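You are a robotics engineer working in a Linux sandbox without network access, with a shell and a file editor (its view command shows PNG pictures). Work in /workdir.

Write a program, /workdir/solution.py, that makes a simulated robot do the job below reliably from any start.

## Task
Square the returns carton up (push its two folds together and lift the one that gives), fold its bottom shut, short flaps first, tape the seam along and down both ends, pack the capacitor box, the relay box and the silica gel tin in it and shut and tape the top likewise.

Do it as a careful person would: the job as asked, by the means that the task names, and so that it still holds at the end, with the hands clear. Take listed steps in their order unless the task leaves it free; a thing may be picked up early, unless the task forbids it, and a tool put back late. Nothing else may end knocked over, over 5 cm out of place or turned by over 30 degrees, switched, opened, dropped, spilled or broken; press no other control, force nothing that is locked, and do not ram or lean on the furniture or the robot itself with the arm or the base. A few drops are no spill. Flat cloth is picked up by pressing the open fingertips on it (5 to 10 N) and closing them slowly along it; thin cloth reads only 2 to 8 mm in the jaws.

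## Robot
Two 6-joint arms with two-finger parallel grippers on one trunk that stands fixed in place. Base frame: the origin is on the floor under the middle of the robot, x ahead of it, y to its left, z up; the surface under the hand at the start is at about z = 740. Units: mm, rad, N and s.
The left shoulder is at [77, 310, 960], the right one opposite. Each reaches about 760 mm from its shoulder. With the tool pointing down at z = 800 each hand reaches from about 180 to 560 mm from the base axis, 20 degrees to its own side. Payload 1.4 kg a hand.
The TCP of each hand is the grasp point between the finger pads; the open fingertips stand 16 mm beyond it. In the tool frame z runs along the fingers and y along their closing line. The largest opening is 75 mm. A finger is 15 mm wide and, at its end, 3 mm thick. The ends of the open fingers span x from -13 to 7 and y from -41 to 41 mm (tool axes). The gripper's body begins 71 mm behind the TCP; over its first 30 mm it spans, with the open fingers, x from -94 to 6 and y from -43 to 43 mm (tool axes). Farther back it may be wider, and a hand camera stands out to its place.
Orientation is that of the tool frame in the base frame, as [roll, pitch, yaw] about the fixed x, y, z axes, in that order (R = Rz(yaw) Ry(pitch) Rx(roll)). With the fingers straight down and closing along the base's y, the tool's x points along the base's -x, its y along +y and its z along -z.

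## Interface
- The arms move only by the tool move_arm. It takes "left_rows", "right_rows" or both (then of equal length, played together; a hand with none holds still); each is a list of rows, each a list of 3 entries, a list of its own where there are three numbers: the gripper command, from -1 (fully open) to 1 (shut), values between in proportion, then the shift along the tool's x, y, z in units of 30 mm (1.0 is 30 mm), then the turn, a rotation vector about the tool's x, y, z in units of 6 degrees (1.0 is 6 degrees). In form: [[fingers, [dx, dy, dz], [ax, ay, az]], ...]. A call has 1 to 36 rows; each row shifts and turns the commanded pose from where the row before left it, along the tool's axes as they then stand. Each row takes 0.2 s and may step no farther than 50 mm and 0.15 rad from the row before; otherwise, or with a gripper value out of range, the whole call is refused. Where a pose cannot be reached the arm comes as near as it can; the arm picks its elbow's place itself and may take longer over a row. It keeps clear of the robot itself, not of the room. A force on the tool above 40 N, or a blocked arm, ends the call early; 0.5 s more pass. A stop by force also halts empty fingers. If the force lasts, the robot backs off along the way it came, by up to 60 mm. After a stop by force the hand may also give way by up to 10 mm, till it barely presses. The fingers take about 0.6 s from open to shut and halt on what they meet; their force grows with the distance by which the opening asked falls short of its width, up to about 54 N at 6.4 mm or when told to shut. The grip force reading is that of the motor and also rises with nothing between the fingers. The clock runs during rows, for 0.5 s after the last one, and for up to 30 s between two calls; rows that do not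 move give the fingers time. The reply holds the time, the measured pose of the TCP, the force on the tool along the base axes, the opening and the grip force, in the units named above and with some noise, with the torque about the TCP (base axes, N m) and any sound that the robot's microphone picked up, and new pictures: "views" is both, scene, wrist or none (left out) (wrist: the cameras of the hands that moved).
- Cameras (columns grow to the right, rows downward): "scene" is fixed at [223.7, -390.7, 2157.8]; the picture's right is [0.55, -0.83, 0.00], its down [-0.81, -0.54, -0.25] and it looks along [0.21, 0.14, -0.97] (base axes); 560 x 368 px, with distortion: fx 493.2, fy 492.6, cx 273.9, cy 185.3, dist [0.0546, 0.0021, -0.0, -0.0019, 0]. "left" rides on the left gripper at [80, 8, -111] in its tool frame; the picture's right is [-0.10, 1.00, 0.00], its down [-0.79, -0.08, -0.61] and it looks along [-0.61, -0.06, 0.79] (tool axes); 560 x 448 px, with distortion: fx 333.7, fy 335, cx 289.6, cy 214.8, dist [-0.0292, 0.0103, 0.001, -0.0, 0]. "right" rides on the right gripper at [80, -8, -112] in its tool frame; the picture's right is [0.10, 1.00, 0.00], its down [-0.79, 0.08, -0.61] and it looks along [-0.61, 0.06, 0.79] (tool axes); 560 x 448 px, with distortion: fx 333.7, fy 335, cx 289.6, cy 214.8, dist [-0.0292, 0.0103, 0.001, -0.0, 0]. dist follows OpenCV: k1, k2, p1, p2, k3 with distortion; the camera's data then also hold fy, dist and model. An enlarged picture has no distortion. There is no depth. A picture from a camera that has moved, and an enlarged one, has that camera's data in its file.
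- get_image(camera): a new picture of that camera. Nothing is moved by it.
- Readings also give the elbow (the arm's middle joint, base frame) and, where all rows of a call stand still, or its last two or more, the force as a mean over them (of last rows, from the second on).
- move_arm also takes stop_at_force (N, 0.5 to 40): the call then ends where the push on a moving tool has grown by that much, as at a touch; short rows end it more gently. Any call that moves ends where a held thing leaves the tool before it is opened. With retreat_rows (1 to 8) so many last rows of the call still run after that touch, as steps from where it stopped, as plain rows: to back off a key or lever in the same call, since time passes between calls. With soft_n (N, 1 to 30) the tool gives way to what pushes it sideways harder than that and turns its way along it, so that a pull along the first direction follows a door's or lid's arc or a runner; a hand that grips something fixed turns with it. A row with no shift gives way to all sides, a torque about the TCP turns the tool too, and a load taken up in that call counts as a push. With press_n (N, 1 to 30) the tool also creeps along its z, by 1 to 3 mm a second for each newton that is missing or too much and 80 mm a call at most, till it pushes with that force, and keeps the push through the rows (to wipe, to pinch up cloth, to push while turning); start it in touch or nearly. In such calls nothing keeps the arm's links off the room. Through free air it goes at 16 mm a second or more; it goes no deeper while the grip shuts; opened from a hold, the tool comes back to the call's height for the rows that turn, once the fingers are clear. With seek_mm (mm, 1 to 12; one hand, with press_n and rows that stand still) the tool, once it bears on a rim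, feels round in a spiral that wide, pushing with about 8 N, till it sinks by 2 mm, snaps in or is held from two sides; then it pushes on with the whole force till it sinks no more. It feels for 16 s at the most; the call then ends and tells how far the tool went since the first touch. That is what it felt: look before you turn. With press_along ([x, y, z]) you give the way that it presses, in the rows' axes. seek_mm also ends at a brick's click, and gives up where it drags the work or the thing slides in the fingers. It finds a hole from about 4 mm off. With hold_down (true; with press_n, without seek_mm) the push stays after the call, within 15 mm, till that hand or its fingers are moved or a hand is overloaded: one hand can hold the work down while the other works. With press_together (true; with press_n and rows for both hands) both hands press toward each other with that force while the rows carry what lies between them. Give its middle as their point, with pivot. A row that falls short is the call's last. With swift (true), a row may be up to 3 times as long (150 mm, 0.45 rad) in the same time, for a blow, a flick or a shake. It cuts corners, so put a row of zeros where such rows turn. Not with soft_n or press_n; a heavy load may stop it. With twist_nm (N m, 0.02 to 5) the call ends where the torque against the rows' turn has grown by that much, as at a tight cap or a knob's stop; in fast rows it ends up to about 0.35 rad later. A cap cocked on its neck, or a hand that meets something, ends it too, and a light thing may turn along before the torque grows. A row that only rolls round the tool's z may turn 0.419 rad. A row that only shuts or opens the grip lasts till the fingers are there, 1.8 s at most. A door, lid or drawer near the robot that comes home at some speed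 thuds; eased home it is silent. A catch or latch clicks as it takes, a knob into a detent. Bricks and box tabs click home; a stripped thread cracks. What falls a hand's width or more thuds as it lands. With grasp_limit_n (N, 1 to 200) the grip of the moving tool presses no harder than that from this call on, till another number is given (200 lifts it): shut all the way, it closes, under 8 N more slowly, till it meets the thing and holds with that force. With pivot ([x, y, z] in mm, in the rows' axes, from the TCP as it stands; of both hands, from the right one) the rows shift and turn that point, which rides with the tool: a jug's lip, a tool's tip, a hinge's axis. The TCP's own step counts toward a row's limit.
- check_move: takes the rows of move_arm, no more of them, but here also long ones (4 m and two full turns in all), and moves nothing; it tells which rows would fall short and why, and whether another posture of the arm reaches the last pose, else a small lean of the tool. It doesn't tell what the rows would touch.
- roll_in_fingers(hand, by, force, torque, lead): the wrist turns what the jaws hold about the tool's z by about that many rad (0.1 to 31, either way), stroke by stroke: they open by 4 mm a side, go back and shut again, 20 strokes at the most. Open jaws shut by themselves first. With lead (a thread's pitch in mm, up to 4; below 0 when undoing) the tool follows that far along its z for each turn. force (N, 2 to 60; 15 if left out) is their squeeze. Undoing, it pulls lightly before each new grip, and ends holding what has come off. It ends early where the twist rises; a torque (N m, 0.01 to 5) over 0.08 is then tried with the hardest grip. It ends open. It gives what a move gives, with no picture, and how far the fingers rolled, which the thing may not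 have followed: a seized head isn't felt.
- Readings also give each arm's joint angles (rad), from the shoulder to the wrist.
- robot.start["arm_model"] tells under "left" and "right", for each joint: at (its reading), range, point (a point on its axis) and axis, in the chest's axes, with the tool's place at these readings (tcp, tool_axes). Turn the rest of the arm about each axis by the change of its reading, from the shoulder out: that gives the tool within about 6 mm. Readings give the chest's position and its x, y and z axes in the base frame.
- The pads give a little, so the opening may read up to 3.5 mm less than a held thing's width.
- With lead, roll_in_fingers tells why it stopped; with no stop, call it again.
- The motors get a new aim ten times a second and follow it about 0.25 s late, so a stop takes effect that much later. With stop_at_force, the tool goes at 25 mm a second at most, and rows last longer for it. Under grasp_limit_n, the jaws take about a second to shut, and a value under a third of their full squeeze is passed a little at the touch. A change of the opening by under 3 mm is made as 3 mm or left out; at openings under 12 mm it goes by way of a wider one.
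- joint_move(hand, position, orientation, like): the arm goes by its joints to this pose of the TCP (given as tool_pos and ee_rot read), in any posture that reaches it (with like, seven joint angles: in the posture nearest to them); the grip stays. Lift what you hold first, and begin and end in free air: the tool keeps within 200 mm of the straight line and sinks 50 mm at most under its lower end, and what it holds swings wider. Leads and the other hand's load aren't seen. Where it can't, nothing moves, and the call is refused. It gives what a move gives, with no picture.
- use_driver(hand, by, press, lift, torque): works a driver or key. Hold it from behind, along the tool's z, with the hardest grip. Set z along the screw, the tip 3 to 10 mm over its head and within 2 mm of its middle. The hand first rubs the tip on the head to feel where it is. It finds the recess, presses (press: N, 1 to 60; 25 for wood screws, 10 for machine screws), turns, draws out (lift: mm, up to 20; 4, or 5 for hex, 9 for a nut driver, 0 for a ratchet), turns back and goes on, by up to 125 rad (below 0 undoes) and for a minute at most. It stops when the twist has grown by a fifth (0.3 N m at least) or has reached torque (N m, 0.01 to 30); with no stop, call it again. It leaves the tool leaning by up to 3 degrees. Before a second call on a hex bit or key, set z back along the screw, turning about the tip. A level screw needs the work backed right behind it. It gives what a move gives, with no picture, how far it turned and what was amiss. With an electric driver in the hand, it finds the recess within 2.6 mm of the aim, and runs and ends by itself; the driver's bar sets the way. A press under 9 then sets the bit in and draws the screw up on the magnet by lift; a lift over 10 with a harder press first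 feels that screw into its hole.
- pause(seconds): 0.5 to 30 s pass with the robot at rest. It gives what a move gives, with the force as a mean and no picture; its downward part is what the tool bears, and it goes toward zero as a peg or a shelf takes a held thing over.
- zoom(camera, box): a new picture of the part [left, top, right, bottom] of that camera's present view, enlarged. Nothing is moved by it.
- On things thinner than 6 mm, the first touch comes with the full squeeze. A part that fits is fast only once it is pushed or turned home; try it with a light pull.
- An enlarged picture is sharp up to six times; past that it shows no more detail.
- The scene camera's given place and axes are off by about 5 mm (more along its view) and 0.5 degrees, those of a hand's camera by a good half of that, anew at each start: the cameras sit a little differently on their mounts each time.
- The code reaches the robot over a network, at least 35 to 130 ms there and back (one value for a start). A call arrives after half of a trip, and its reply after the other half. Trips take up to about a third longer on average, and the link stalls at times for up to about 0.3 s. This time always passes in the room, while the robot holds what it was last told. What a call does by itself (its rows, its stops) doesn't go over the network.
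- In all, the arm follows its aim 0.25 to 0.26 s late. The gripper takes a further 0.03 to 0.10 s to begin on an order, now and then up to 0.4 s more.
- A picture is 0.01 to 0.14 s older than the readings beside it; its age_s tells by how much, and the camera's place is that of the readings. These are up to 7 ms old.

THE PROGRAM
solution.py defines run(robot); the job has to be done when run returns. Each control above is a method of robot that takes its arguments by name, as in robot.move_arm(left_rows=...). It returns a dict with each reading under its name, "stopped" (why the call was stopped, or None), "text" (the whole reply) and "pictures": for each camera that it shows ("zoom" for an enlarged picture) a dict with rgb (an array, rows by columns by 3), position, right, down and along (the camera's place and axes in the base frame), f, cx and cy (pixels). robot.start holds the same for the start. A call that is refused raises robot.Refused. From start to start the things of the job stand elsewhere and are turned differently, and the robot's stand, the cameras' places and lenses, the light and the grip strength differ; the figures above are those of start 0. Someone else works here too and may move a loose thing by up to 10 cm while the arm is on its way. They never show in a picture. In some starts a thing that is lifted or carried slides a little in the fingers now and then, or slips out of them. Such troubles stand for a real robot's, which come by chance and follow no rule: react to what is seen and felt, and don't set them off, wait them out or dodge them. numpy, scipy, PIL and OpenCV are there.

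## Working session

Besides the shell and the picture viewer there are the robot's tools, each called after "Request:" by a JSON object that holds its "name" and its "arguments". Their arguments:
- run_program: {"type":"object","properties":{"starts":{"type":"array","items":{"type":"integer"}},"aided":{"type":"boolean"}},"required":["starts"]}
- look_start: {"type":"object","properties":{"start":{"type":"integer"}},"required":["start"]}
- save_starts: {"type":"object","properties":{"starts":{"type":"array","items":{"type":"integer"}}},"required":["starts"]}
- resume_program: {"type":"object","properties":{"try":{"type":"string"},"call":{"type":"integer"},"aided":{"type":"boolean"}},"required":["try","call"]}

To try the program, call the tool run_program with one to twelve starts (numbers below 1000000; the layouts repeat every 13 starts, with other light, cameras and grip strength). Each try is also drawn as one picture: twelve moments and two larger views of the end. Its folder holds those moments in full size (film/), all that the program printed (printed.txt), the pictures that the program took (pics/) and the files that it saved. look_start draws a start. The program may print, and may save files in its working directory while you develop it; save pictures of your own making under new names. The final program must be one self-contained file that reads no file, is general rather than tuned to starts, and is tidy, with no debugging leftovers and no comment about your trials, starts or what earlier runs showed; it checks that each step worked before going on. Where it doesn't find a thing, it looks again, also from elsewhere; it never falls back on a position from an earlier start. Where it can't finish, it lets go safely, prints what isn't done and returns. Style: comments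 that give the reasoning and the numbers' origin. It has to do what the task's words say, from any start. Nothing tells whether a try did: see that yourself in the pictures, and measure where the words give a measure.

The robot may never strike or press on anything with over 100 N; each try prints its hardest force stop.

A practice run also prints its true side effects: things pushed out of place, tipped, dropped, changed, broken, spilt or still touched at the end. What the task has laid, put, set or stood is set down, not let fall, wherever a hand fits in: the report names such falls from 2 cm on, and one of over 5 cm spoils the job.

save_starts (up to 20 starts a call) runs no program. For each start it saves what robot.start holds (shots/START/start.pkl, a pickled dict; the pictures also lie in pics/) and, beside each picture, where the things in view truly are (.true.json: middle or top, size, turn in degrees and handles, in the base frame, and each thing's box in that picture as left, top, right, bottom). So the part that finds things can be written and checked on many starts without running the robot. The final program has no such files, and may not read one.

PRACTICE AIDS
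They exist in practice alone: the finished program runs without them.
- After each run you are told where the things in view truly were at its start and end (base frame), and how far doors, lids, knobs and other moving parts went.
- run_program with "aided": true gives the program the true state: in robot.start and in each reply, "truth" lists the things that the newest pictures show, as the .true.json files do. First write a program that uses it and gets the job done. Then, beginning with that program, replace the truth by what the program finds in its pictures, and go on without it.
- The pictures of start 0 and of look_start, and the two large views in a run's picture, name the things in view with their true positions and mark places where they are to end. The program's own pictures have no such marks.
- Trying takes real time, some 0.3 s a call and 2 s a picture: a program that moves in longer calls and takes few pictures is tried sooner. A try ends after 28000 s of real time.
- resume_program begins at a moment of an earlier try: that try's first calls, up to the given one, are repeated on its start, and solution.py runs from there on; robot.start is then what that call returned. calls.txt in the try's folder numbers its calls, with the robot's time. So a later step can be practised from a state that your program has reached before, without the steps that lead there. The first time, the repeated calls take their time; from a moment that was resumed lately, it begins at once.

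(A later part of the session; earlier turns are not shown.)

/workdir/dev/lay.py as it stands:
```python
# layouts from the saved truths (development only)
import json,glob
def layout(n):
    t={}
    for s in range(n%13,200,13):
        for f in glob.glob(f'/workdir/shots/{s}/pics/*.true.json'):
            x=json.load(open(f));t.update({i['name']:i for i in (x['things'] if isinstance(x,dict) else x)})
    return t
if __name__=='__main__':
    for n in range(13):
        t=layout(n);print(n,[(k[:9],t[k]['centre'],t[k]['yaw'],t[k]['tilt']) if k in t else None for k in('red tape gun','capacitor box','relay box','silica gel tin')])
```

```bash
cd /workdir; cat src/f_job.py; cat dev/har.py; cat solution.py
```

```text
# ----------------------------------------------------------------------------- the job
# Both hands reach all round a carton that stands here, with room for the gun to the right.
WORK_SPOT = vec(450, -160, TABLE_Z)


class Bench:
    """What is known about the things on the table, and the ways to look at and shift the carton."""

    def __init__(self, robot):
        self.arms = Arms(robot)
        self.eyes = Eyes(self.arms)
        self.carton = self.table = self.gun = None
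        self.goods = {}

    def others(self):
        """All that stands on the table besides the carton, as boxes."""
        things = [thing for thing in (self.gun, *self.goods.values()) if thing]
        return self.table.tall + [b for thing in things for b in thing.boxes()]

    def boxes(self):
        return self.others() + self.carton.boxes()

    def survey(self):
        arms, eyes = self.arms, self.eyes
        unknown = [box((500, 0, TABLE_Z), (600, 1600, 160)), box((850, -100, 880), (400, 800, 280))]
        eyes.make_way(grid(np.arange(260, 720, 50), np.arange(-720, 350, 50)), unknown)
        eyes.cast = colour_cast(eyes.view())
        view = eyes.view()
        self.carton, misfit = eyes.flat()
        if misfit > 0.15:
            raise Trouble("there is no flat carton in sight")
        self.table = Table(view, self.carton)
        self.gun = eyes.gun(view)
        for name in ("relay box", "capacitor box", "silica gel tin"):
            self.goods[name] = eyes.good(view, name, self.boxes())
        eyes.line_up(self.free_spot(Carton(0, 0, 0), 50).at(0, 0, 0), self.boxes())
        x, y, _ = eyes.shift
        view.position += eyes.shift
        self.carton, self.gun = self.carton.moved(x=x, y=y), self.gun and self.gun.moved(x=x, y=y)
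        self.goods = {name: good and good.moved(x=x, y=y) for name, good in self.goods.items()}
        self.table = Table(view, self.carton)

    def look(self, *other_states, **steps):
        """Finds the carton again, with the hands out of the way."""
        self.eyes.make_way(self.carton.outline(), self.boxes())
        self.carton, misfit = self.eyes.carton([self.carton, *other_states], **steps)
        if misfit > 0.3:
            raise Trouble("the carton is not in the shape that it should have")

    def still_there(self):
        """Whether the carton is where it was, as far as the arms let it be seen."""
        view = self.eyes.view(self.carton.outline() + 45 * corners(0, 1, np.eye(3)) * vec(1, 1, 0))
        seen, misfit = fit_outline(view, board_mask(view), self.carton, dict(x=6, y=6))
        return np.linalg.norm(seen.middle - self.carton.middle) < 12 and misfit < 0.25

    def free_spot(self, carton, margin):
        """This carton at the place nearest to the work spot where it is clear of other things."""
        feet = carton.outline().reshape(-1, 3) - carton.at(0, 0, 0)
        feet = np.vstack([feet, (feet + np.roll(feet, 4, 0)) / 2])
        places = WORK_SPOT + grid(np.arange(-30, 41, 5), np.arange(-220, 91, 5), 0).reshape(-1, 3)
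        gaps = np.minimum(self.table.gap(places[:, None] + feet).min(-1), margin)
        x, y, _ = places[np.argmax(gaps - 0.15 * np.linalg.norm((places - WORK_SPOT) * vec(2, 1, 0), axis=-1))]
        return carton.but(x=x, y=y)

    def shove_grips(self, way):
        """Two opposite places on the carton's sides, and orientations of the hands, that take it
        as far along a way as the arms can go. Gives {hand: (place, push, orientation)} in the
        carton's frame, and that part of the way."""
        arms, flat = self.arms, way[0].pitch == 0
        half, height = (vec(208, 139), 3) if flat else (vec(124, 89), way[0].middle[2] - TABLE_Z + 15)
        obstacles, plans = [self.others() + c.boxes() for c in way], []
        for axis, along in itertools.product((0, 1), (0, -0.4, 0.4, -0.75, 0.75)):
            best = {}
            for hand, sign in itertools.product(HANDS, (-1, 1)):
                push = sign * np.eye(3)[axis]
                where = -push * half[axis] + along * half[1 - axis] * np.eye(3)[1 - axis] + height * Z
                # The fingers slant in toward a wall, so that only their tips touch it.
                R = np.array([turn(np.cross(push, Z), slant * DEG) @ turn(push, lean * DEG) @ down(heading)
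                              for slant in ((-8, 12, 35) if flat else (22, 38, 55))
                              for lean in (-25, 0, 25) for heading in range(0, 360, 45)])
                room, score = np.full(len(R), 12.0), np.zeros(len(R))
                for done, (c, boxes) in enumerate(zip(way, obstacles)):
                    on = room > 3
                    tool = c.frame @ R[on]
                    room[on] = np.minimum(room[on], arms.room(hand, c.at(*where) + 6 * Z - tool @ FINGERTIP, tool, boxes, 1))
                    score = np.where(room > 3, done + 1 + room / 20, score)
                # A finger's flat side bears on the carton better than its edge.
                pick = np.argmax(score - 0.15 * np.abs(R[:, :, 0] @ push) * (score > 0))
                best[hand, sign] = score[pick], (where, push, R[pick])
            for sign in (-1, 1):
                (a, left), (b, right) = best["left", sign], best["right", -sign]
                grips, part = dict(left=left, right=right), way[:int(min(a, b))]
                if part and ball_gap(*(arms.balls(h, inverse(h, *stack(tip(h, c.frame @ R, c.at(*where)) for c in part))[0], 1)
                                       for h, (where, _, R) in grips.items())).min() > 25:
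                    plans.append((min(a, b) - 0.2 * abs(along), grips, part))
        return max(plans, key=lambda plan: plan[0], default=(0, None, []))[1:]

    def plan_shove(self, goal):
        """Goes straight for the goal; where that gets nowhere, only slides or only turns."""
        now = self.carton
        for slide, spin in ((1, 1), (1, 0), (0, 1)):
            x, y, yaw = slide * (goal.x - now.x), slide * (goal.y - now.y), spin * wrap(goal.yaw - now.yaw)
            length = np.hypot(x, y) + 4 * abs(yaw)
            grips, way = self.shove_grips([now.moved(x=t * x, y=t * y, yaw=t * yaw)
                                           for t in np.linspace(0, 1, 2 + int(length / 35))])
            if len(way) > 1 and length > 12:
                return grips, way
        raise Trouble("the hands cannot get at the carton to shift it")

    def shove(self, goal, near=15, turned=5):
        """Slides the carton to a place and yaw between two fingertips, in as many goes as it takes."""
        arms = self.arms
        for _ in range(9):
            now = self.carton
            if np.hypot(goal.x - now.x, goal.y - now.y) < near and abs(wrap(goal.yaw - now.yaw)) < turned:
                return
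            grips, way = self.plan_shove(goal)
            flat, lift = now.pitch == 0, {hand: 0 * Z for hand in HANDS}

            def poses(c, out=0.0, up=0.0, force=0.0):
                return {h: tip(h, c.frame @ R, c.at(*(where - out * push)) + lift[h] + up * Z,
                               force * (c.frame @ push - 0.4 * flat * Z)) for h, (where, push, R) in grips.items()}

            arms.travel(poses(now, 22, 30 * flat), self.boxes(), dict(left=1, right=1))
            if self.still_there():
                for hand in HANDS if flat else ():
                    arms.touch(hand, -50 * Z)
                    lift[hand] = (arms.point(hand)[2] - TABLE_Z - 3) * Z
                arms.move(poses(now, 4), poses(now, force=7), step=6)
                arms.move(*[poses(c, force=7) for c in way[1:]], step=10, swing=0.05, settle=3)
                arms.move(poses(way[-1], 8), poses(way[-1], 22, 30 * flat), step=8)
                self.carton = way[-1]
            self.look()
        raise Trouble("the carton could not be brought to where the hands can work on it")


class Job(Bench):
    """The steps of the job."""

    def square_up(self):
        for hardest in (36, 39, 41):
            self.shove(self.free_spot(self.carton.but(yaw=0), 35), 25, 7)
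            flat = self.carton
            self.lift_fold(hardest)
            self.look(flat, skew=8)
            if self.carton.skew > 35:
                return
            self.carton = self.eyes.flat()[0]
        raise Trouble("the carton's fold did not give")

    def lift_fold(self, hardest):
        """The left fingertip holds the left fold down. The right one pushes the other fold toward
        it and lifts; that fold then swings up on the 170 mm of its short wall."""
        arms, flat, u = self.arms, self.carton, self.carton.u
        pad = vec(-3, 5, 6)
        folds = {"left": flat.at(-208, 0, 1), "right": flat.at(205, 0, 0)}
        lean, side = arms.easiest("left", itertools.product((5, 15, 25), (-33, -42, -50)), lambda o: [
            tip("left", down(flat.yaw, *o), folds["left"] + 10 * Z, force * u) for force in (0, 28)], self.others(), 1, 8)

        def poses(force, inward=0.0, up=10.0, angle=0.0):
            push = unit((inward - 410) * u - up * Z)
            R = down(flat.yaw, np.interp(angle, (10, 90), (10, 32)), np.interp(angle, (10, 60), (SR[0], -15)))
            held = down(flat.yaw, lean, np.interp(angle, (60, 105), (side, -48)))
            return {"left": tip("left", held, folds["left"], 0.78 * force * u - (4 + 0.24 * force) * Z),
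                    "right": place("right", R, pad, folds["right"] - inward * u + up * Z, force * push)}

        def arc(angle):
            # The toggle's push falls off quickly as the wall rises.
            force = np.interp(angle, (8, 12, 20, 30, 45, 75), (hardest, 15, 9, 7, 5, 3))
            return poses(force, 170 - 167 * np.cos(angle * DEG), 3 + 169 * np.sin(angle * DEG), angle)

        arms.travel({h: (p - 20 * SIDE[h] * u + 30 * Z, R) for h, (p, R) in poses(0).items()}, self.boxes(),
                    dict(left=1, right=1))
        if not self.still_there():
            return
        for hand in HANDS:
            arms.touch(hand, -50 * Z)
            folds[hand] = folds[hand] + (arms.point(hand)[2] - TABLE_Z) * Z
        arms.move(poses(0), poses(7), poses(13), step=5, settle=2)
        for hand, point in (("left", FINGERTIP), ("right", pad)):
            folds[hand] = folds[hand] + u * ((arms.point(hand, point) - folds[hand]) @ u)
        for force, up in zip(np.linspace(13, hardest, 5), (16, 22, 26, 30, 34)):
            arms.move(poses(force, 0, up), step=4, settle=2)
        arms.move(*[arc(angle) for angle in (*np.arange(9, 21, 1.5), *range(22, 41, 3))], step=12)
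        # The folds of a carton that has not opened are still 410 mm apart; at 40 degrees they are 387.
        closer = np.linalg.norm(folds["right"] - folds["left"]) - np.linalg.norm(arms.point("right", pad) - arms.point("left"))
        if not 11 < closer < 45 and not MOCK:
            arms.move(poses(0, 0, 30), step=10)
            out = 25 * u + 40 * Z
        else:
            # A crease keeps some 60 % of a bend that is held, so the walls are taken beyond square.
            arms.move(*[arc(angle) for angle in range(43, 119, 3)], step=12)
            arms.wait(10)
            arms.move(*[arc(angle) for angle in range(113, 69, -4)], step=10)
            out = 70 * u + 10 * Z
            self.carton = flat.moved(x=-43 * u[0], y=-43 * u[1]).but(skew=60)
        arms.move({"left": arms.shifted("left", -35 * u + 25 * Z), "right": arms.shifted("right", out)}, step=10)

    def take_flap(self, hand, side, grip, askew=0.0):
        """Pinches a flap of the working end. False if the flap is not where it was."""
        arms = self.arms
        arms.travel({hand: self.carton.pinch(side, *grip, back=52, askew=askew)}, self.boxes(), {hand: -0.5})
        if not self.still_there():
            return False
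        arms.move({hand: self.carton.pinch(side, *grip, askew=askew)}, step=12)
        arms.fingers({hand: 1}, 4, grasp_limit_n=30)
        if 1 < arms.width(hand) < 8:
            return True
        self.leave_flap(hand)
        return False

    def leave_flap(self, hand):
        self.arms.fingers({hand: 0.2})
        self.arms.move({hand: self.arms.shifted(hand, -58 * self.arms.command[hand][1][:, 2])}, step=15)

    def stand_up(self):
        """Lifts the near end by its upper flap. The far lower edge slides in until the carton's
        weight is over it; from there on the carton turns about that edge."""
        arms = self.arms
        for _ in range(4):
            lying = self.carton
            if lying.pitch > 45:
                return
            upright = self.free_spot(lying.but(pitch=90, yaw=0, skew=max(lying.skew, 70)), 25)
            edge = lying.but(pitch=45).outline()[..., 2].argmin()
            start, end = (c.outline().reshape(-1, 3)[edge] for c in (lying, upright))
            way = []
            for pitch in (0, 12, 24, 36, 48, 58, 68, 78, 87):
                t = min(pitch / 58, 1)
                c = lying.but(pitch=pitch, yaw=lying.yaw * (1 - t), skew=lying.skew + t * (upright.skew - lying.skew))
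                x, y, _ = start + t * (end - start) - c.outline().reshape(-1, 3)[edge]
                # The flap bends a little on the way, which spares the wrist a third of the turn.
                way.append(c.moved(x=x, y=y).bent(FAR, np.interp(pitch, (0, 12, 75, 87), (-15, -5, 7, 19))))

            stages = [(c, 0) for c in way[::2]] + [(way[0], 52), (way[-1], 52)]
            grips = list(itertools.product(range(-60, 91, 30), range(-60, 61, 15), (1, -1)))
            rooms = np.array([np.min([arms.room(hand, *stack(c.pinch(FAR, *grip, back=back) for grip in grips),
                                                self.others() + c.boxes(FAR), 0) for c, back in stages], 0) for hand in HANDS])
            # Held in the middle and straight on, the carton is least inclined to twist.
            hand, grip = np.unravel_index(np.argmax(np.minimum(rooms, 22) - np.abs(grips) @ vec(0.1, 0.12, 0)), rooms.shape)
            print("   grip", HANDS[hand], grips[grip], rooms[hand, grip], upright.middle)
            hand, grip = HANDS[hand], grips[grip]
            self.eyes.make_way(np.array([c.outline() for c in way]), self.boxes(), [OTHER[hand]])
            if self.take_flap(hand, FAR, grip, askew=-15):
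                arms.move(*[{hand: c.pinch(FAR, *grip)} for c in way[1:]], step=15)
                self.leave_flap(hand)
                self.carton = upright
            self.look(lying, upright, skew=8)
        raise Trouble("the carton would not stand up")

    def fold_short_flaps(self, farthest):
        """Open jaws push both short flaps in together, which also squares the carton. They are
        held beyond square, so that they stay nearly shut."""
        arms = self.arms
        self.shove(self.free_spot(self.carton.but(yaw=0), 25), 45, 14)
        square, tips = self.carton.but(skew=90), vec(-10, 0, 14)

        def pose(hand, lean, tilt, angle, off=3.0):
            hinge, _, out, normal = square.flap(LEFT if hand == "left" else RIGHT, angle)
            # Tilting the hand ahead eases the wrist; the more upright the flap, the less that matters to it.
            R = turn(square.u, tilt * DEG * (1 - angle / 170)) @ down(square.yaw - 90 * SIDE[hand], lean)
            return place(hand, R, tips, hinge + 66 * out - off * normal - 17 * SIDE[hand] * square.v)

        ways = {h: arms.easiest(h, itertools.product((28, 36, 45), (8, 15, 22)), lambda o: [
            pose(h, *o, 0, 55), pose(h, *o, 60), pose(h, *o, 65, 30), pose(h, *o, farthest)], self.others(), -1) for h in HANDS}

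        def poses(angle, off=3.0):
            return {h: pose(h, *ways[h], angle, off) for h in HANDS}

        arms.travel(poses(0, 55), self.boxes(), dict(left=-1, right=-1))
        if self.still_there():
            arms.move(*[poses(angle) for angle in np.linspace(0, farthest, 14)], step=7)
            arms.wait(20)
            arms.move(*[poses(angle) for angle in np.linspace(farthest, 65, 5)], poses(65, 30), step=12)
            self.carton = square.bent(LEFT, 75).bent(RIGHT, 75)
        self.look(skew=5)

    def fold_long_flap(self, side):
        """The left hand takes a long flap by its left corner and bends it in. For the first one,
        the right hand holds the short flaps down with the back of its fingers meanwhile."""
        arms, carton, s = self.arms, self.carton, 1 if side == FAR else -1
        grip = (103 * s, -74 * s, -s)

        def bend(angles, lower=4.0):
            poses = [carton.bent(side, angle).pinch(side, *grip) for angle in angles]
            arms.move(*[{"left": (p - lower * Z, R)} for p, R in poses], step=12)

        def back_of_fingers(heading, height):
            # Leaning by 39 degrees, the fingers' sloping backs lie level across both flaps.
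            R = down(carton.yaw + heading, 39, 0, 180)
            return place("right", R, vec(-53, 0, -25), carton.at(0, -38, carton.top() - 6 + height))

        if not self.take_flap("left", side, grip):
            return
        if side == FAR:
            heading = arms.easiest("right", (92, 80, 68, 56), lambda o: [back_of_fingers(o, 48)], self.others(), 1)
            arms.travel({"right": back_of_fingers(heading, 48)}, self.boxes(), {"right": 1})
            arms.move({"right": back_of_fingers(heading, -12)}, step=7)
            bend(range(8, 49, 8))
            arms.move({"right": back_of_fingers(heading, 45)}, step=10)
            arms.travel({"right": (carton.at(170, -20, carton.top() + 50), down(carton.yaw + 30, 25))},
                        self.others() + carton.bent(side, 48).boxes())
            bend((56, 64, 72, 80, 86))
        else:
            bend((*range(8, 81, 8), 86))
        arms.wait(12)
        bend((75, 65, 55, 50), 0)
        self.leave_flap("left")
        self.carton = carton.bent(side, 47).bent(LEFT, 88).bent(RIGHT, 88)

    def fold_flaps(self, farthest=125):
        self.fold_short_flaps(farthest)
        for side in (FAR, NEAR):
            self.fold_long_flap(side)
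            self.look(skew=3)
# development harness for the real program: logging, pictures, truth comparison, checkpoints
from dbg import *
import dbg,time,traceback
from lay import layout
class Counter:
    def __init__(s,robot,n=0):s.robot,s.n,s.start=robot,n,robot.start;s.Refused=getattr(robot,'Refused',RuntimeError)
    def __getattr__(s,k):
        f=getattr(s.robot,k)
        def g(**a):s.n+=1;return f(**a)
        return g
WATCH=set();J=[None];NP=[0];VERB=[1]
def pic(view,name,things=(),marks=()):
    im=view.rgb[:,:,::-1].copy()
    if view.hidden.any():
        m=view.hidden.astype(np.uint8);im[cv2.dilate(m,np.ones((3,3)))>m]=(255,255,0)
    for th in things:
        m=view.drawn(th.outline() if hasattr(th,'outline') else [th.top+th.rim()[0]]);im[cv2.dilate(m,np.ones((3,3)))>m]=(255,0,0)
    for p in marks:cv2.circle(im,np.int32(view.pixels(p)).tolist(),3,(0,0,255),-1)
    NP[0]+=1;f=f'v{NP[0]:03d}_{name}';cv2.imwrite(f+'.jpg',im);pickle.dump(view,open(f+'.pkl','wb'));return f
def desc(c):
    if isinstance(c,Carton):return f'C({c.x:.0f},{c.y:.0f},y{c.yaw:.0f},p{c.pitch:.0f},s{c.skew:.0f})'
    if isinstance(c,Gun):return f'G({c.x:.0f},{c.y:.0f},y{c.yaw:.0f})'
    if isinstance(c,Good):return f'{c.name[:3]}({np.round(c.top).astype(int)},y{c.yaw:.0f})'
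    return str(c)
def tstate(tag=''):
    a=J[0].arms
    if MOCK:return
    t=truth(a);o=[]
    for n,x in sorted(t.items()):
        if 'now' in x:
            if abs(x['now'])>=4 and n!='back wall' and not(n=='right wall' and 'left wall' in t):o.append(''.join(w[0] for w in n.replace('back','k').split()).upper()+f"={x['now']:.0f}")
        elif n=='carton':
            o.append(f"{np.array(x['centre']).astype(int)} y{x['yaw']+90:.0f} t{x['tilt']}")
            th=t['left wall']['now'] if 'left wall' in t else t['right wall']['now'] if 'right wall' in t else 180-t['back wall']['now'] if 'back wall' in t else 90
            u=turn(Z,x['yaw']*DEG)@X;v=np.cross(Z,u);c=vec(*x['centre'])
            if x['tilt']<20:o.append(f"mid={np.round(c+85*np.cos(th*DEG)*u)[:2]}")
            else:
                e=85*np.cos(th*DEG)*u+87*np.sin(th*DEG)*v;e2=85*np.cos(th*DEG)*u-87*np.sin(th*DEG)*v;m=J[0].carton.middle
                o.append(f"mid={np.round(min(c+e,c+e2,key=lambda p:np.linalg.norm((p-m)[:2])))[:2]}")
        elif 'tape' in n and 'gun' not in n:o.append(str(x))
    if t:print('   T',tag,*o)
    return t
_fit=fit_outline;LAST=[None]
def fit2(view,mask,guess,steps):
    r=_fit(view,mask,guess,steps)
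    if LAST[0] is not view:print('   fit',pic(view,'fit',[r[0]]),desc(r[0]),f'{r[1]:.3f}')
    LAST[0]=view;return r
dbg.fit_outline=fit2
_rim=match_rim
def rim2(view,guess,reach,*a,**k):
    r=_rim(view,guess,reach,*a,**k)
    if reach<200:print('   rim',pic(view,'rim',[r[0]]),desc(r[0]),f'{r[1]:.2f}')
    return r
dbg.match_rim=rim2
def traced(cls,name,after=None):
    f=getattr(cls,name)
    def g(s,*a,**k):
        r=f(s,*a,**k)
        if after:after(s,r,a)
        return r
    setattr(cls,name,g)
if MOCK:
    Eyes.carton=lambda s,g,**k:(g[0],0.);Bench.still_there=lambda s:True
traced(Bench,'look',lambda s,r,a:(print(f'  look t={s.arms.reading["clock"]:.0f}',desc(s.carton)),tstate()))
traced(Bench,'plan_shove',lambda s,r,a:print('  shove',desc(a[0]),'->',desc(r[1][-1]),[(g[0].round(),g[2][:,2].round(1)) for g in r[0].values()]))
traced(Eyes,'line_up',lambda s,r,a:print('  lineup',r))
dbg.DEBUG=lambda v,*m:pic(v,'tip',marks=m)
dbg.SR=SR=[0]
def _mv(s,r,a):
    if VERB[0]:one(s,f'  {sys._getframe(2).f_code.co_name}:{sys._getframe(2).f_lineno}'+('' if r in(True,None) else ' STOP'),list(a[0]) if isinstance(a[0],dict) else HANDS)
    if VERB[0]>1 or sys._getframe(2).f_code.co_name in WATCH:tstate()
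for n in('move','fingers'):traced(Arms,n,_mv)
def go(robot,steps,verb=1,first=None):
    """steps: (name, function of the job); resumes at the checkpoint named in dev/resume.txt"""
    quiet();VERB[0]=verb;r=Counter(robot)
    if robot.start['clock']>1 or MOCK and os.environ.get('CK'):
        f=os.environ.get('CK') or open('/workdir/dev/resume.txt').read().strip()
        job,r.n,name,NP[0]=pickle.load(open(f,'rb'));job.arms.robot=r;print('resumed',f,robot.start['clock'],job.arms.reading['clock'])
        if MOCK:robot.r=dict(job.arms.reading)
        steps=steps[[n for n,_ in steps].index(first or name):]
    else:job=Job(r)
    J[0]=job
    for i,(name,f) in enumerate(steps):
        if i:
            job.arms.robot=None;rd=job.arms.reading;job.arms.reading={k:v for k,v in rd.items() if k not in('pictures','truth')}
            pickle.dump((job,r.n,name,NP[0]),open(f'ck_{name}.pkl','wb'));job.arms.robot=r
        print(f'== {name} call={r.n} t={job.arms.reading["clock"]:.0f}')
        try:f(job)
        except Exception as e:
            print('FAILED',name,repr(e));traceback.print_exc(file=sys.stdout,limit=-3);tstate('end');return
    print('DONE t=%.0f'%job.arms.reading['clock']);tstate('end')
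import sys; sys.path.insert(0,'/workdir/dev')
from har import *
def rep(j):print('  found',desc(j.carton),desc(j.gun),*[desc(g) for g in j.goods.values()]);tstate()
def run(robot):
    WATCH.update(['lift_fold','bend','fold_short_flaps','fold_long_flap']);SR[0]=4
    go(robot,[('survey',Job.survey),('rep',rep),('square',Job.square_up),('stand',Job.stand_up),('fold',Job.fold_flaps)])
```

```bash
cd /workdir; cat src/d_pictures.py; cat dev/dbg.py dev/mock.py dev/ck.py dev/show.sh
```

```text
# ----------------------------------------------------------------------------- pictures
class View:
    """A picture, freed of distortion, with its camera."""

    def __init__(self, picture, cast=vec(0, 0, 0)):
        self.position = vec(*picture["position"])
        self.axes = np.c_[picture["right"], picture["down"], picture["along"]]
        self.K = vec([picture["f"], 0, picture["cx"]], [0, picture.get("fy", picture["f"]), picture["cy"]], [0, 0, 1])
        self.rgb = np.ascontiguousarray(picture["rgb"])
        if "dist" in picture:
            self.rgb = cv2.undistort(self.rgb, self.K, vec(*picture["dist"]))
        self.size, self.cast = vec(*self.rgb.shape[1::-1]), cast.astype(np.float32)
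        self.hidden = np.zeros(self.rgb.shape[:2], bool)  # where the arms are in the way

    def pixels(self, points):
        p = (points - self.position) @ self.axes @ self.K.T
        return p[..., :2] / np.maximum(p[..., 2:], 1.0)

    def sees(self, points):
        p = self.pixels(points)
        column, row = np.moveaxis(np.clip(p, 0, self.size - 1).astype(int), -1, 0)
        return ((p >= 0) & (p <= self.size - 1)).all(-1) & ~self.hidden[row, column]

    def on_level(self, pixels, z):
        """Where the rays through these pixels meet the level z."""
        rays = np.concatenate([pixels, np.ones_like(pixels[..., :1])], -1) @ np.linalg.inv(self.K).T @ self.axes.T
        return self.position + rays * (z - self.position[2]) / rays[..., 2:]

    def sample(self, image, points):
        p = self.pixels(points).astype(np.float32)
        return cv2.remap(image.astype(np.float32), p[..., 0], p[..., 1], cv2.INTER_LINEAR)

    def tones(self, blur=0.8):
        """log(red / green), log(blue / green), log(green). A colour cast only shifts these."""
        light = np.log(cv2.GaussianBlur(self.rgb.astype(np.float32), (0, 0), blur) + 4)
        return np.dstack([light[..., 0] - light[..., 1], light[..., 2] - light[..., 1], light[..., 1]]) - self.cast

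    def drawn(self, solids, balls=((), ())):
        """Where convex solids (given by their corners) and balls lie in the picture."""
        mask = np.zeros(self.rgb.shape[:2], np.uint8)
        for points in solids:
            hull = cv2.convexHull(np.int32(np.clip(self.pixels(points), -9000, 9000) * 16))
            cv2.fillConvexPoly(mask, hull, 1, shift=4)
        for centre, radius in zip(*balls):
            depth = (centre - self.position) @ self.axes[:, 2]
            if depth > 2 * radius:
                cv2.circle(mask, np.int32(self.pixels(centre)).tolist(), int((radius + 8) * self.K[0, 0] / depth), 1, -1)
        return mask


def grid(xs, ys, z=TABLE_Z):
    return np.stack(np.meshgrid(xs, ys, [z], indexing="ij"), -1)[:, :, 0]


def opened(mask, size):
    disc = cv2.getStructuringElement(cv2.MORPH_ELLIPSE, (size, size))
    return cv2.morphologyEx(mask.astype(np.uint8), cv2.MORPH_OPEN, disc) > 0


def blobs(mask, least):
    """The connected parts of a mask that have at least so many pixels, the largest first."""
    count, labels, stats, _ = cv2.connectedComponentsWithStats(mask.astype(np.uint8))
    areas = stats[:, cv2.CC_STAT_AREA]
    return [labels == i for i in np.argsort(-areas) if i and areas[i] >= least]


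# The table as far as the arms work on it, in cells of 4 mm.
CELL = 4.0
MAP = grid(np.arange(140, 820, CELL), np.arange(-800, 500, CELL))
# The tones of the carton's board in a picture whose greys are neutral.
CARD_TONE = vec(0.17, -0.40, 0.0)


def colour_cast(view):
    """What has to be taken from a camera's tones to make greys neutral. The carton is the only
    large tan thing on the table in front of the robot, so it serves as the reference."""
    places = grid(np.arange(200, 640, CELL), np.arange(-480, 150, CELL))
    tones = view.sample(view.tones(), places)[view.sees(places)]
    red, blue, light = tones.T
    card = (red - blue > 0.3) & (blue < -0.1) & (red > -0.15) & (red < 0.6) & (light > 4.4)
    if card.sum() < 500:
        raise Trouble("no carton in sight")
    for _ in range(3):
        card = (np.abs(tones - np.median(tones[card], 0)) < vec(0.1, 0.1, 0.4)).all(-1)
    return np.median(tones[card], 0) - CARD_TONE


def colours(view):
    """Masks of the green mat, the tan board, the gun's red and its orange tape."""
    red, blue, light = np.moveaxis(view.tones(), -1, 0)
    mat = (red < -0.09) & (blue < 0.03)
    scarlet = (red > 0.2) & (blue > -0.45 * red - 0.08)
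    orange = (red > 0.15) & (blue < -0.68) & (red < -0.62 * blue)
    card = (red > 0.01) & (blue < -0.2) & ~scarlet & ~orange
    return mat, card, scarlet, orange


def board_mask(view):
    """The carton's board, with any tape on it."""
    _, card, _, orange = colours(view)
    return card | orange


def best_of(cost, steps, rounds=2):
    """The offsets, in the order of `steps`, that a simplex search finds to cost least."""
    best = np.zeros(len(steps))
    for scale in 0.3 ** np.arange(rounds):
        simplex = best + np.vstack([0 * best, scale * np.eye(len(steps))])
        best = minimize(lambda x: cost(x * steps), best, method="Nelder-Mead",
                        options=dict(initial_simplex=simplex, xatol=0.03, fatol=np.inf, maxfev=50 * len(steps))).x
    return best * steps


def fit_outline(view, mask, guess, steps):
    """Changes a thing's pose, by the named steps, until its outline covers a mask. Gives the
    thing and its misfit: the area where the two differ, as a share of its own."""
    votes = np.where(view.hidden, 0, np.where(mask, 1, -1)).astype(np.float32)

    def shape(by):
        return guess.moved(**dict(zip(steps, by)))

    def cost(by):
        return -cv2.sumElems(cv2.bitwise_and(votes, votes, mask=view.drawn(shape(by).outline())))[0]

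    thing = shape(best_of(cost, vec(*steps.values())))
    inside = view.drawn(thing.outline()) > 0
    near = cv2.dilate(inside.astype(np.uint8), np.ones((41, 41))) > 0
    wrong = (inside & (votes < 0)).sum() + (near & ~inside & (votes > 0)).sum()
    return thing, (wrong + 1) / ((inside & (votes > 0)).sum() + 1)


def card_patch(view, height):
    """The places, on a level so high above the table, of the largest patch of board."""
    patches = blobs(opened((view.sample(colours(view)[1], MAP + height * Z) > 0.5) & (MAP[..., 0] < 760), 7), 800)
    if not patches:
        raise Trouble("the carton is not in sight")
    return MAP[patches[0]]


def guess_flat(view):
    (x, y), (width, length), angle = cv2.minAreaRect(card_patch(view, 10)[:, :2].astype(np.float32))
    return Carton(x, y, wrap(angle + 90 * (width > length), 180), pitch=0, skew=2)


def slot_side(view, flat):
    """The flat carton with its yaw the right way round. The slots between the upper flaps show
    as dark lines 35 mm from the middle, on the side of the short wall."""
    light = view.tones()[..., 2]

    def depth(carton):
        lines = carton.at(0, 0, 12) + grid(np.arange(-47, -23.0), np.r_[-125:-60:4, 60:125:4], 0) @ [carton.u, carton.v, Z]
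        profile = np.median(view.sample(light, lines), 1)
        return np.median(profile) - profile.min()

    return max(flat, flat.but(yaw=wrap(flat.yaw + 180)), key=depth)


def red_places(view):
    """Places to the robot's right where something of the gun's red is seen, as a mask too."""
    places = grid(np.arange(150, 760, CELL), np.arange(-860, -150, CELL), TABLE_Z + 50)
    return places, opened((view.sample(colours(view)[2], places) > 0.5) & view.sees(places), 3)


def find_gun(view):
    """The gun and its misfit. Its hub is the thickest red thing, its handle the red next to that."""
    places, red = red_places(view)
    thickness = CELL * cv2.distanceTransform(red.astype(np.uint8), cv2.DIST_L2, 5)
    hub = places[np.unravel_index(thickness.argmax(), red.shape)]
    handle = red & (np.abs(np.linalg.norm(places - hub, axis=-1) - 130) < 75)
    if thickness.max() < 22 or handle.sum() < 50:
        return None, np.inf
    yaw = (np.arctan2(*(hub - places[handle].mean(0))[1::-1]) - np.arctan2(*(Gun.HUB - Gun.HANDLE)[1::-1])) / DEG
    guess = Gun(*(hub - turn(Z, yaw * DEG) @ Gun.HUB)[:2], wrap(yaw))
    return fit_outline(view, colours(view)[2], guess, dict(x=5, y=5, yaw=4))


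def match_rim(view, guess, reach, cell, depth=0.0):
    """Looks for a good's top face within `reach` of a guess: an edge all round, with the right
    colour just inside. From near by, its distance can be told too, by steps of `depth`.
    Gives the best match and its score, from 0 to 1."""
    span = np.arange(-reach - 70, reach + 70, cell)
    places = guess.top + grid(span, span, 0)
    scale = view.K[0, 0] / np.linalg.norm(guess.top - view.position)
    tones = view.sample(view.tones(max(0.6, 0.5 * cell * scale)), places)
    seen = view.sees(places)
    red, blue, light = np.moveaxis(tones, -1, 0)
    grey = np.clip(1.8 - np.hypot(red, blue) / 0.16, 0, 1)
    colour = {"relay box": np.clip((blue - red - 0.12) / 0.2, 0, 1), "silica gel tin": grey,
              "capacitor box": grey * np.clip((light - np.median(light[seen]) if seen.any() else 0) / 0.3, 0, 1)}
    colour = (colour[guess.name] * seen).astype(np.float32)
    slopes = np.stack(np.gradient(tones, axis=(0, 1)), -1) * seen[..., None, None]
    tensor = np.einsum("ijca,ijcb->ijab", slopes, slopes)[..., [0, 0, 1], [0, 1, 1]].astype(np.float32)

    def edge(t, normals):
        nx, ny = normals[..., 0], normals[..., 1]
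        across = t[..., 0] * nx * nx + 2 * t[..., 1] * nx * ny + t[..., 2] * ny * ny
        # Only slopes across the rim count, and strong ones no more than clear ones.
        return (across / (t[..., 0] + t[..., 2] + 0.04 ** 2)) ** 2

    def score(edges, inside):
        sides = edges.reshape(4, 8, *edges.shape[1:]).mean(1)
        return (0.7 * sides.mean(0) + 0.3 * sides.min(0)) * (0.25 + 0.75 * inside.mean(0))

    pad = int(70 / cell)

    def shifted(image, by):
        i, j = np.round(by[:2] / cell).astype(int) + pad
        return image[i:i + len(span) - 2 * pad, j:j + len(span) - 2 * pad]

    found = []
    for yaw in [0] if guess.round else range(0, 180, 5):
        points, normals = Good(guess.name, guess.top, yaw).rim()
        edges = {tuple(n): cv2.dilate(edge(tensor, n), np.ones((3, 3))) for n in np.unique(normals, axis=0)}
        scores = score(np.array([shifted(edges[tuple(n)], p) for p, n in zip(points, normals)]),
                       np.array([shifted(colour, p - 3 * n) for p, n in zip(points, normals)]))
        i, j = np.unravel_index(scores.argmax(), scores.shape)
        found.append((scores[i, j], yaw, places[i + pad, j + pad]))
    _, yaw, top = max(found, key=lambda match: match[0])

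    def at(image, points):
        on_level = view.position + (points - view.position) * (
            (guess.top[2] - view.position[2]) / (points[:, 2:] - view.position[2]))
        cells = ((on_level - places[0, 0]) / cell).astype(np.float32)
        return cv2.remap(image, cells[:, 1:2], cells[:, :1], cv2.INTER_LINEAR)[:, 0]

    def shape(by):
        # A top that is nearer to the camera than guessed looks larger.
        middle = top + vec(by[0], by[1], 0) + by[2] * unit(view.position - top)
        return Good(guess.name, middle, yaw + by[3])

    def cost(by):
        good = shape(by)
        points, normals = good.rim()
        return (by[2] / 150) ** 2 - score(edge(at(tensor, good.top + points), normals),
                                          at(colour, good.top + points - 3 * normals))

    by = best_of(cost, vec(cell, cell, depth, 3))
    return shape(by), -cost(by)


class Table:
    """Where the table's mat is bare, and what stands up behind the work."""

    def __init__(self, view, carton):
        red, blue, _ = np.moveaxis(view.sample(view.tones(1.5), MAP), -1, 0)
        mat = (red < -0.07) & (blue < 0.03) & view.sees(MAP)
        mat |= box_gaps((MAP, 0), carton.boxes()) < 16
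        # The near edge: the first row of the map that is mostly table.
        edge = np.argmax(mat.sum(1) > 0.6 * np.percentile(mat.sum(1), 80))
        taken = opened(~mat & view.sees(MAP), 7)
        taken[:edge] = False
        self.edge = MAP[edge, 0, 0]
        outside, inside = (cv2.distanceTransform(m.astype(np.uint8), cv2.DIST_L2, 5) for m in (~taken, taken))
        self.gaps = CELL * (outside - inside)
        # What reaches in from behind (the leaflet on its stand) may be as tall as that, 280 mm.
        self.tall = []
        for part in blobs(taken & (MAP[..., 0] > 560) & (MAP[..., 1] > -700) & (MAP[..., 1] < 130), 300):
            if part[-3:].any():
                middle, size, angle = cv2.minAreaRect(MAP[part][:, :2].astype(np.float32))
                self.tall.append(box((*middle, TABLE_Z + 140), (*size, 280), turn(Z, angle * DEG)))

    def gap(self, points):
        """The distance from these places to the nearest that was not bare (below 0 inside those)."""
        cells = np.round((points[..., :2] - MAP[0, 0, :2]) / CELL).astype(int)
        i, j = np.moveaxis(np.clip(cells, 0, np.array(self.gaps.shape) - 1), -1, 0)
        return self.gaps[i, j]
# development harness: loads the parts of the program and adds logging
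import sys,glob,pickle,os
for _f in sorted(glob.glob('/workdir/src/*.py')):
    exec(compile(open(_f).read(),_f,'exec'),globals())
np.set_printoptions(precision=1,suppress=True,linewidth=170)
from lib import project,ray as _ray,onz
_play=Arms.play
WORLD=[]
def _logged(s,paths,settle=1,**k):
    for h,v in paths.items():
        q,m=inverse(h,np.array([a for a,b in v]),np.array([b for a,b in v]))
        if m.min()<.02:print('WARN reach',h,round(m.min(),2),q[m.argmin()]/DEG)
        d=box_gaps(s.balls(h,q),FIXED+WORLD);d[:,[0,1,2,3,10,11,12,13]]=99
        if d.min()<0 and 'stop_at_force' not in k:print('WARN hits',h,round(d.min()),'ball',np.unravel_index(d.argmin(),d.shape)[1],'row',np.unravel_index(d.argmin(),d.shape)[0],'of',len(v))
    n=max(len(v) for v in paths.values())
    B=[s.balls(h,np.array([inverse(h,*paths[h][min(i,len(paths[h])-1)])[0] if h in paths else s.joints(h) for i in range(n)])) for h in HANDS]
    if ball_gap(*B).min()<3:print('WARN arms',round(ball_gap(*B).min()))
    ok=_play(s,paths,settle,**k)
    ex=[l for l in s.reading['text'].split('\n') if l and not l.startswith(('clock','left_','right_','chest')) and 'allow a turn' not in l and 'as was asked' not in l and not re.fullmatch(r'stops so far: \d+.{0,25}',l)]
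    if ex:print('   |',*[e[:170] for e in ex])
    pickle.dump((dict(s.command),dict(s.grip),{k:v for k,v in s.reading.items() if k not in('pictures','truth')}),open('log.pkl','ab'))
    return ok
Arms.play=_logged
def quiet(): sys.stdout=open('out.txt','w',buffering=1)
def resumed(robot,run):
    a=Arms(robot);f=open(glob.glob(f'/workdir/runs/{run:03d}_*' if isinstance(run,int) else f'/workdir/runs/{run}')[0]+'/log.pkl','rb')
    try:
        while True:
            x=pickle.load(f);c,r=x[0],x[-1];g=x[1] if len(x)==3 else {h:1 for h in HANDS}
            if r['clock']<=robot.start['clock']+.3:a.command,a.grip=c,g
    except EOFError:pass
    return a
def one(a,tag,hs=HANDS):
    o=f"{tag} t={a.reading['clock']:.0f}"
    for h in hs:
        o+=f" | {h[0]} {np.round(a.point(h)).astype(int)} e={np.round(a.pose(h)[0]-a.command[h][0]).astype(int)} F={np.round(a.force(h)).astype(int)}"
        if .5<a.width(h)<74:o+=f" w={a.width(h)}"
    print(o)
def truth(a):
    t=a.robot.check_move(right_rows=[[a.grip['right'],[0,0,0],[0,0,0]]]).get('truth') or []
    return {x['name'].replace('returns carton','').strip() or 'carton':x for x in t}
def state(a,tag='',gun=False):
    t=truth(a);o=[]
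    for n,x in sorted(t.items()):
        if 'now' in x:
            if abs(x['now'])>=2 and n!='back wall' and not(n=='right wall' and 'left wall' in t):o.append(''.join(w[0] for w in n.replace('back','k').split()).upper()+f"={x['now']:.0f}")
        elif n=='carton' or gun and 'gun' in n:o.append(f"{n[-3:]}={np.array(x['centre']).astype(int)} y{x['yaw']:.0f} t{x['tilt']}")
        elif 'tape' in n and 'gun' not in n:o.append(str(x))
    print('   S',tag,*o);return t
_n=[0]
def save(a,p,name):
    _n[0]+=1;f=f'v{_n[0]:02d}_{name}';cv2.imwrite(f+'.png',p['rgb'][:,:,::-1]);pickle.dump((p,{k:v for k,v in a.reading.items() if k!='pictures'}),open(f+'.pkl','wb'))
def look(a,pt,size=400,name='s'):
    if not hasattr(a,'sc'):a.sc=a.robot.start['pictures'].get('scene') or a.robot.get_image(camera='scene')['pictures']['scene']
    c=a.sc;u=project(c,pt);w=size*c['f']/((pt-c['position'])@c['along'])/2;hh,ww=c['rgb'].shape[:2];w2=min(w*ww/hh,ww/2);w=min(w,hh/2)
    x=np.clip(u[0],w2,ww-w2);y=np.clip(u[1],w,hh-w)
    save(a,a.robot.zoom(camera='scene',box=[int(x-w2),int(y-w),int(x+w2),int(y+w)])['pictures']['zoom'],name)
def wrist(a,h,name='w'): save(a,a.robot.get_image(camera=h)['pictures'][h],name)
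def sleeve(O,M,th=90,bot=(0,0,0,0),top=(0,0,0,0)):
    import geo
    return [b[:3] for b in geo.carton(O,M,th,bot,top)]
def variant():
    # the n-th try since dev/var was emptied
    if os.getcwd()=='/tmp/mock':return int(os.environ.get('V',0))
    for k in range(99):
        try:os.mkdir(f'/workdir/dev/var/{k}');print('variant',k,os.getcwd());return k
        except FileExistsError:pass
MOCK=os.getcwd()=='/tmp/mock'
import sys,pickle,os,glob,importlib.util
sys.path.insert(0,'/workdir/dev')
import lib
from lib import *
class Mock:
    """kinematic stand-in: catches reach and collision warnings before a real try"""
    def __init__(s,start,run=None,clock=None):
        s.start=pickle.load(open(f'/workdir/shots/{start}/start.pkl','rb'))
        import json
        s.truth=json.load(open(f'/workdir/shots/{start}/pics/000_scene.true.json'))
        if isinstance(s.truth,dict):s.truth=s.truth['things']
        for t in s.truth:
            if t['name'].endswith('left wall'):t['now']=10
        if run:
            f=open(glob.glob(f'/workdir/runs/{run:03d}_*')[0]+'/log.pkl','rb')
            try:
                while True:
                    r=pickle.load(f)[-1]
                    if r['clock']<=clock+.3:s.start.update(r)
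            except EOFError:pass
        s.r={k:v for k,v in s.start.items() if k!='pictures'};s.r['text']='';s.r['stopped']=None
    def move_arm(s,**k):
        r=dict(s.r);r['stopped']='force' if 'stop_at_force' in k else None
        for h in H:
            p=A(*r[h+'_tool_pos']);R=Ro.from_euler('xyz',r[h+'_ee_rot']).as_matrix()
            rows=k.get(h+'_rows',[])
            if 'stop_at_force' in k:rows=rows[:len(rows)//2]
            for g,d,a in rows:
                assert np.linalg.norm(d)*30<=50 and np.linalg.norm(a)*6*D<=.15,(d,a)
                p=p+R@A(*d)*30;R=R@Ro.from_rotvec(A(*a)*6*D).as_matrix()
            if rows:r[h+'_grip_width']=max(37.5*(1-g),float(os.environ.get('W',3)))
            r[h+'_tool_pos']=p;r[h+'_ee_rot']=Ro.from_matrix(R).as_euler('xyz')
        r['clock']+=.5+.2*max(len(k.get(h+'_rows',[])) for h in H);s.r=r;return r
    def check_move(s,**k):return {'truth':s.truth,'text':''}
    def pause(s,**k):return s.r
    def get_image(s,camera):return {'pictures':{camera:s.start['pictures'][camera]}}
    def zoom(s,camera,box):return {'pictures':{'zoom':s.start['pictures'][camera]}}
    def joint_move(s,hand,position,orientation,**k):
        s.r=dict(s.r);s.r[hand+'_tool_pos']=position;s.r[hand+'_ee_rot']=orientation;return s.r
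if __name__=='__main__':
    os.makedirs('/tmp/mock',exist_ok=True);os.chdir('/tmp/mock')
    sp=importlib.util.spec_from_file_location('sol','/workdir/solution.py');m=importlib.util.module_from_spec(sp);sp.loader.exec_module(m)
    a=sys.argv[1:]
    try:m.run(Mock(int(a[0]),*([int(a[1]),float(a[2])] if len(a)>1 else [])))
    finally:
        sys.stdout=sys.__stdout__;L=open('out.txt').read().split('\n');last=''
        for l in L:
            if l.startswith(('WARN','COLL','!')):print(l.replace('np.float64','')[:120],'  after',last[:20])
            elif not l.startswith('   S'):last=l
        print('mock end',L[-3][:30] if len(L)>2 else '')
# ck.py RUN START STEP: prepares a resume and prints the call number
import sys,glob,pickle
sys.path.insert(0,'/workdir/dev')
from dbg import *
f=f'/workdir/runs/{int(sys.argv[1]):03d}_start{sys.argv[2]}/ck_{sys.argv[3]}.pkl';x=pickle.load(open(f,'rb'))
open('/workdir/dev/resume.txt','w').write(f);print('call',x[1],'clock',x[0].arms.reading['clock'],[l for l in open(f.split('ck_')[0]+'calls.txt') if l.startswith(f'{x[1]} ')])
#!/bin/bash
# show.sh RUN 'egrep pattern' [width]
for d in /workdir/runs/$(printf %03d $1)_start*; do echo "#### $(basename $d)"; grep -aE "$2" $d/out.txt | cut -c1-${3:-170}; done
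```

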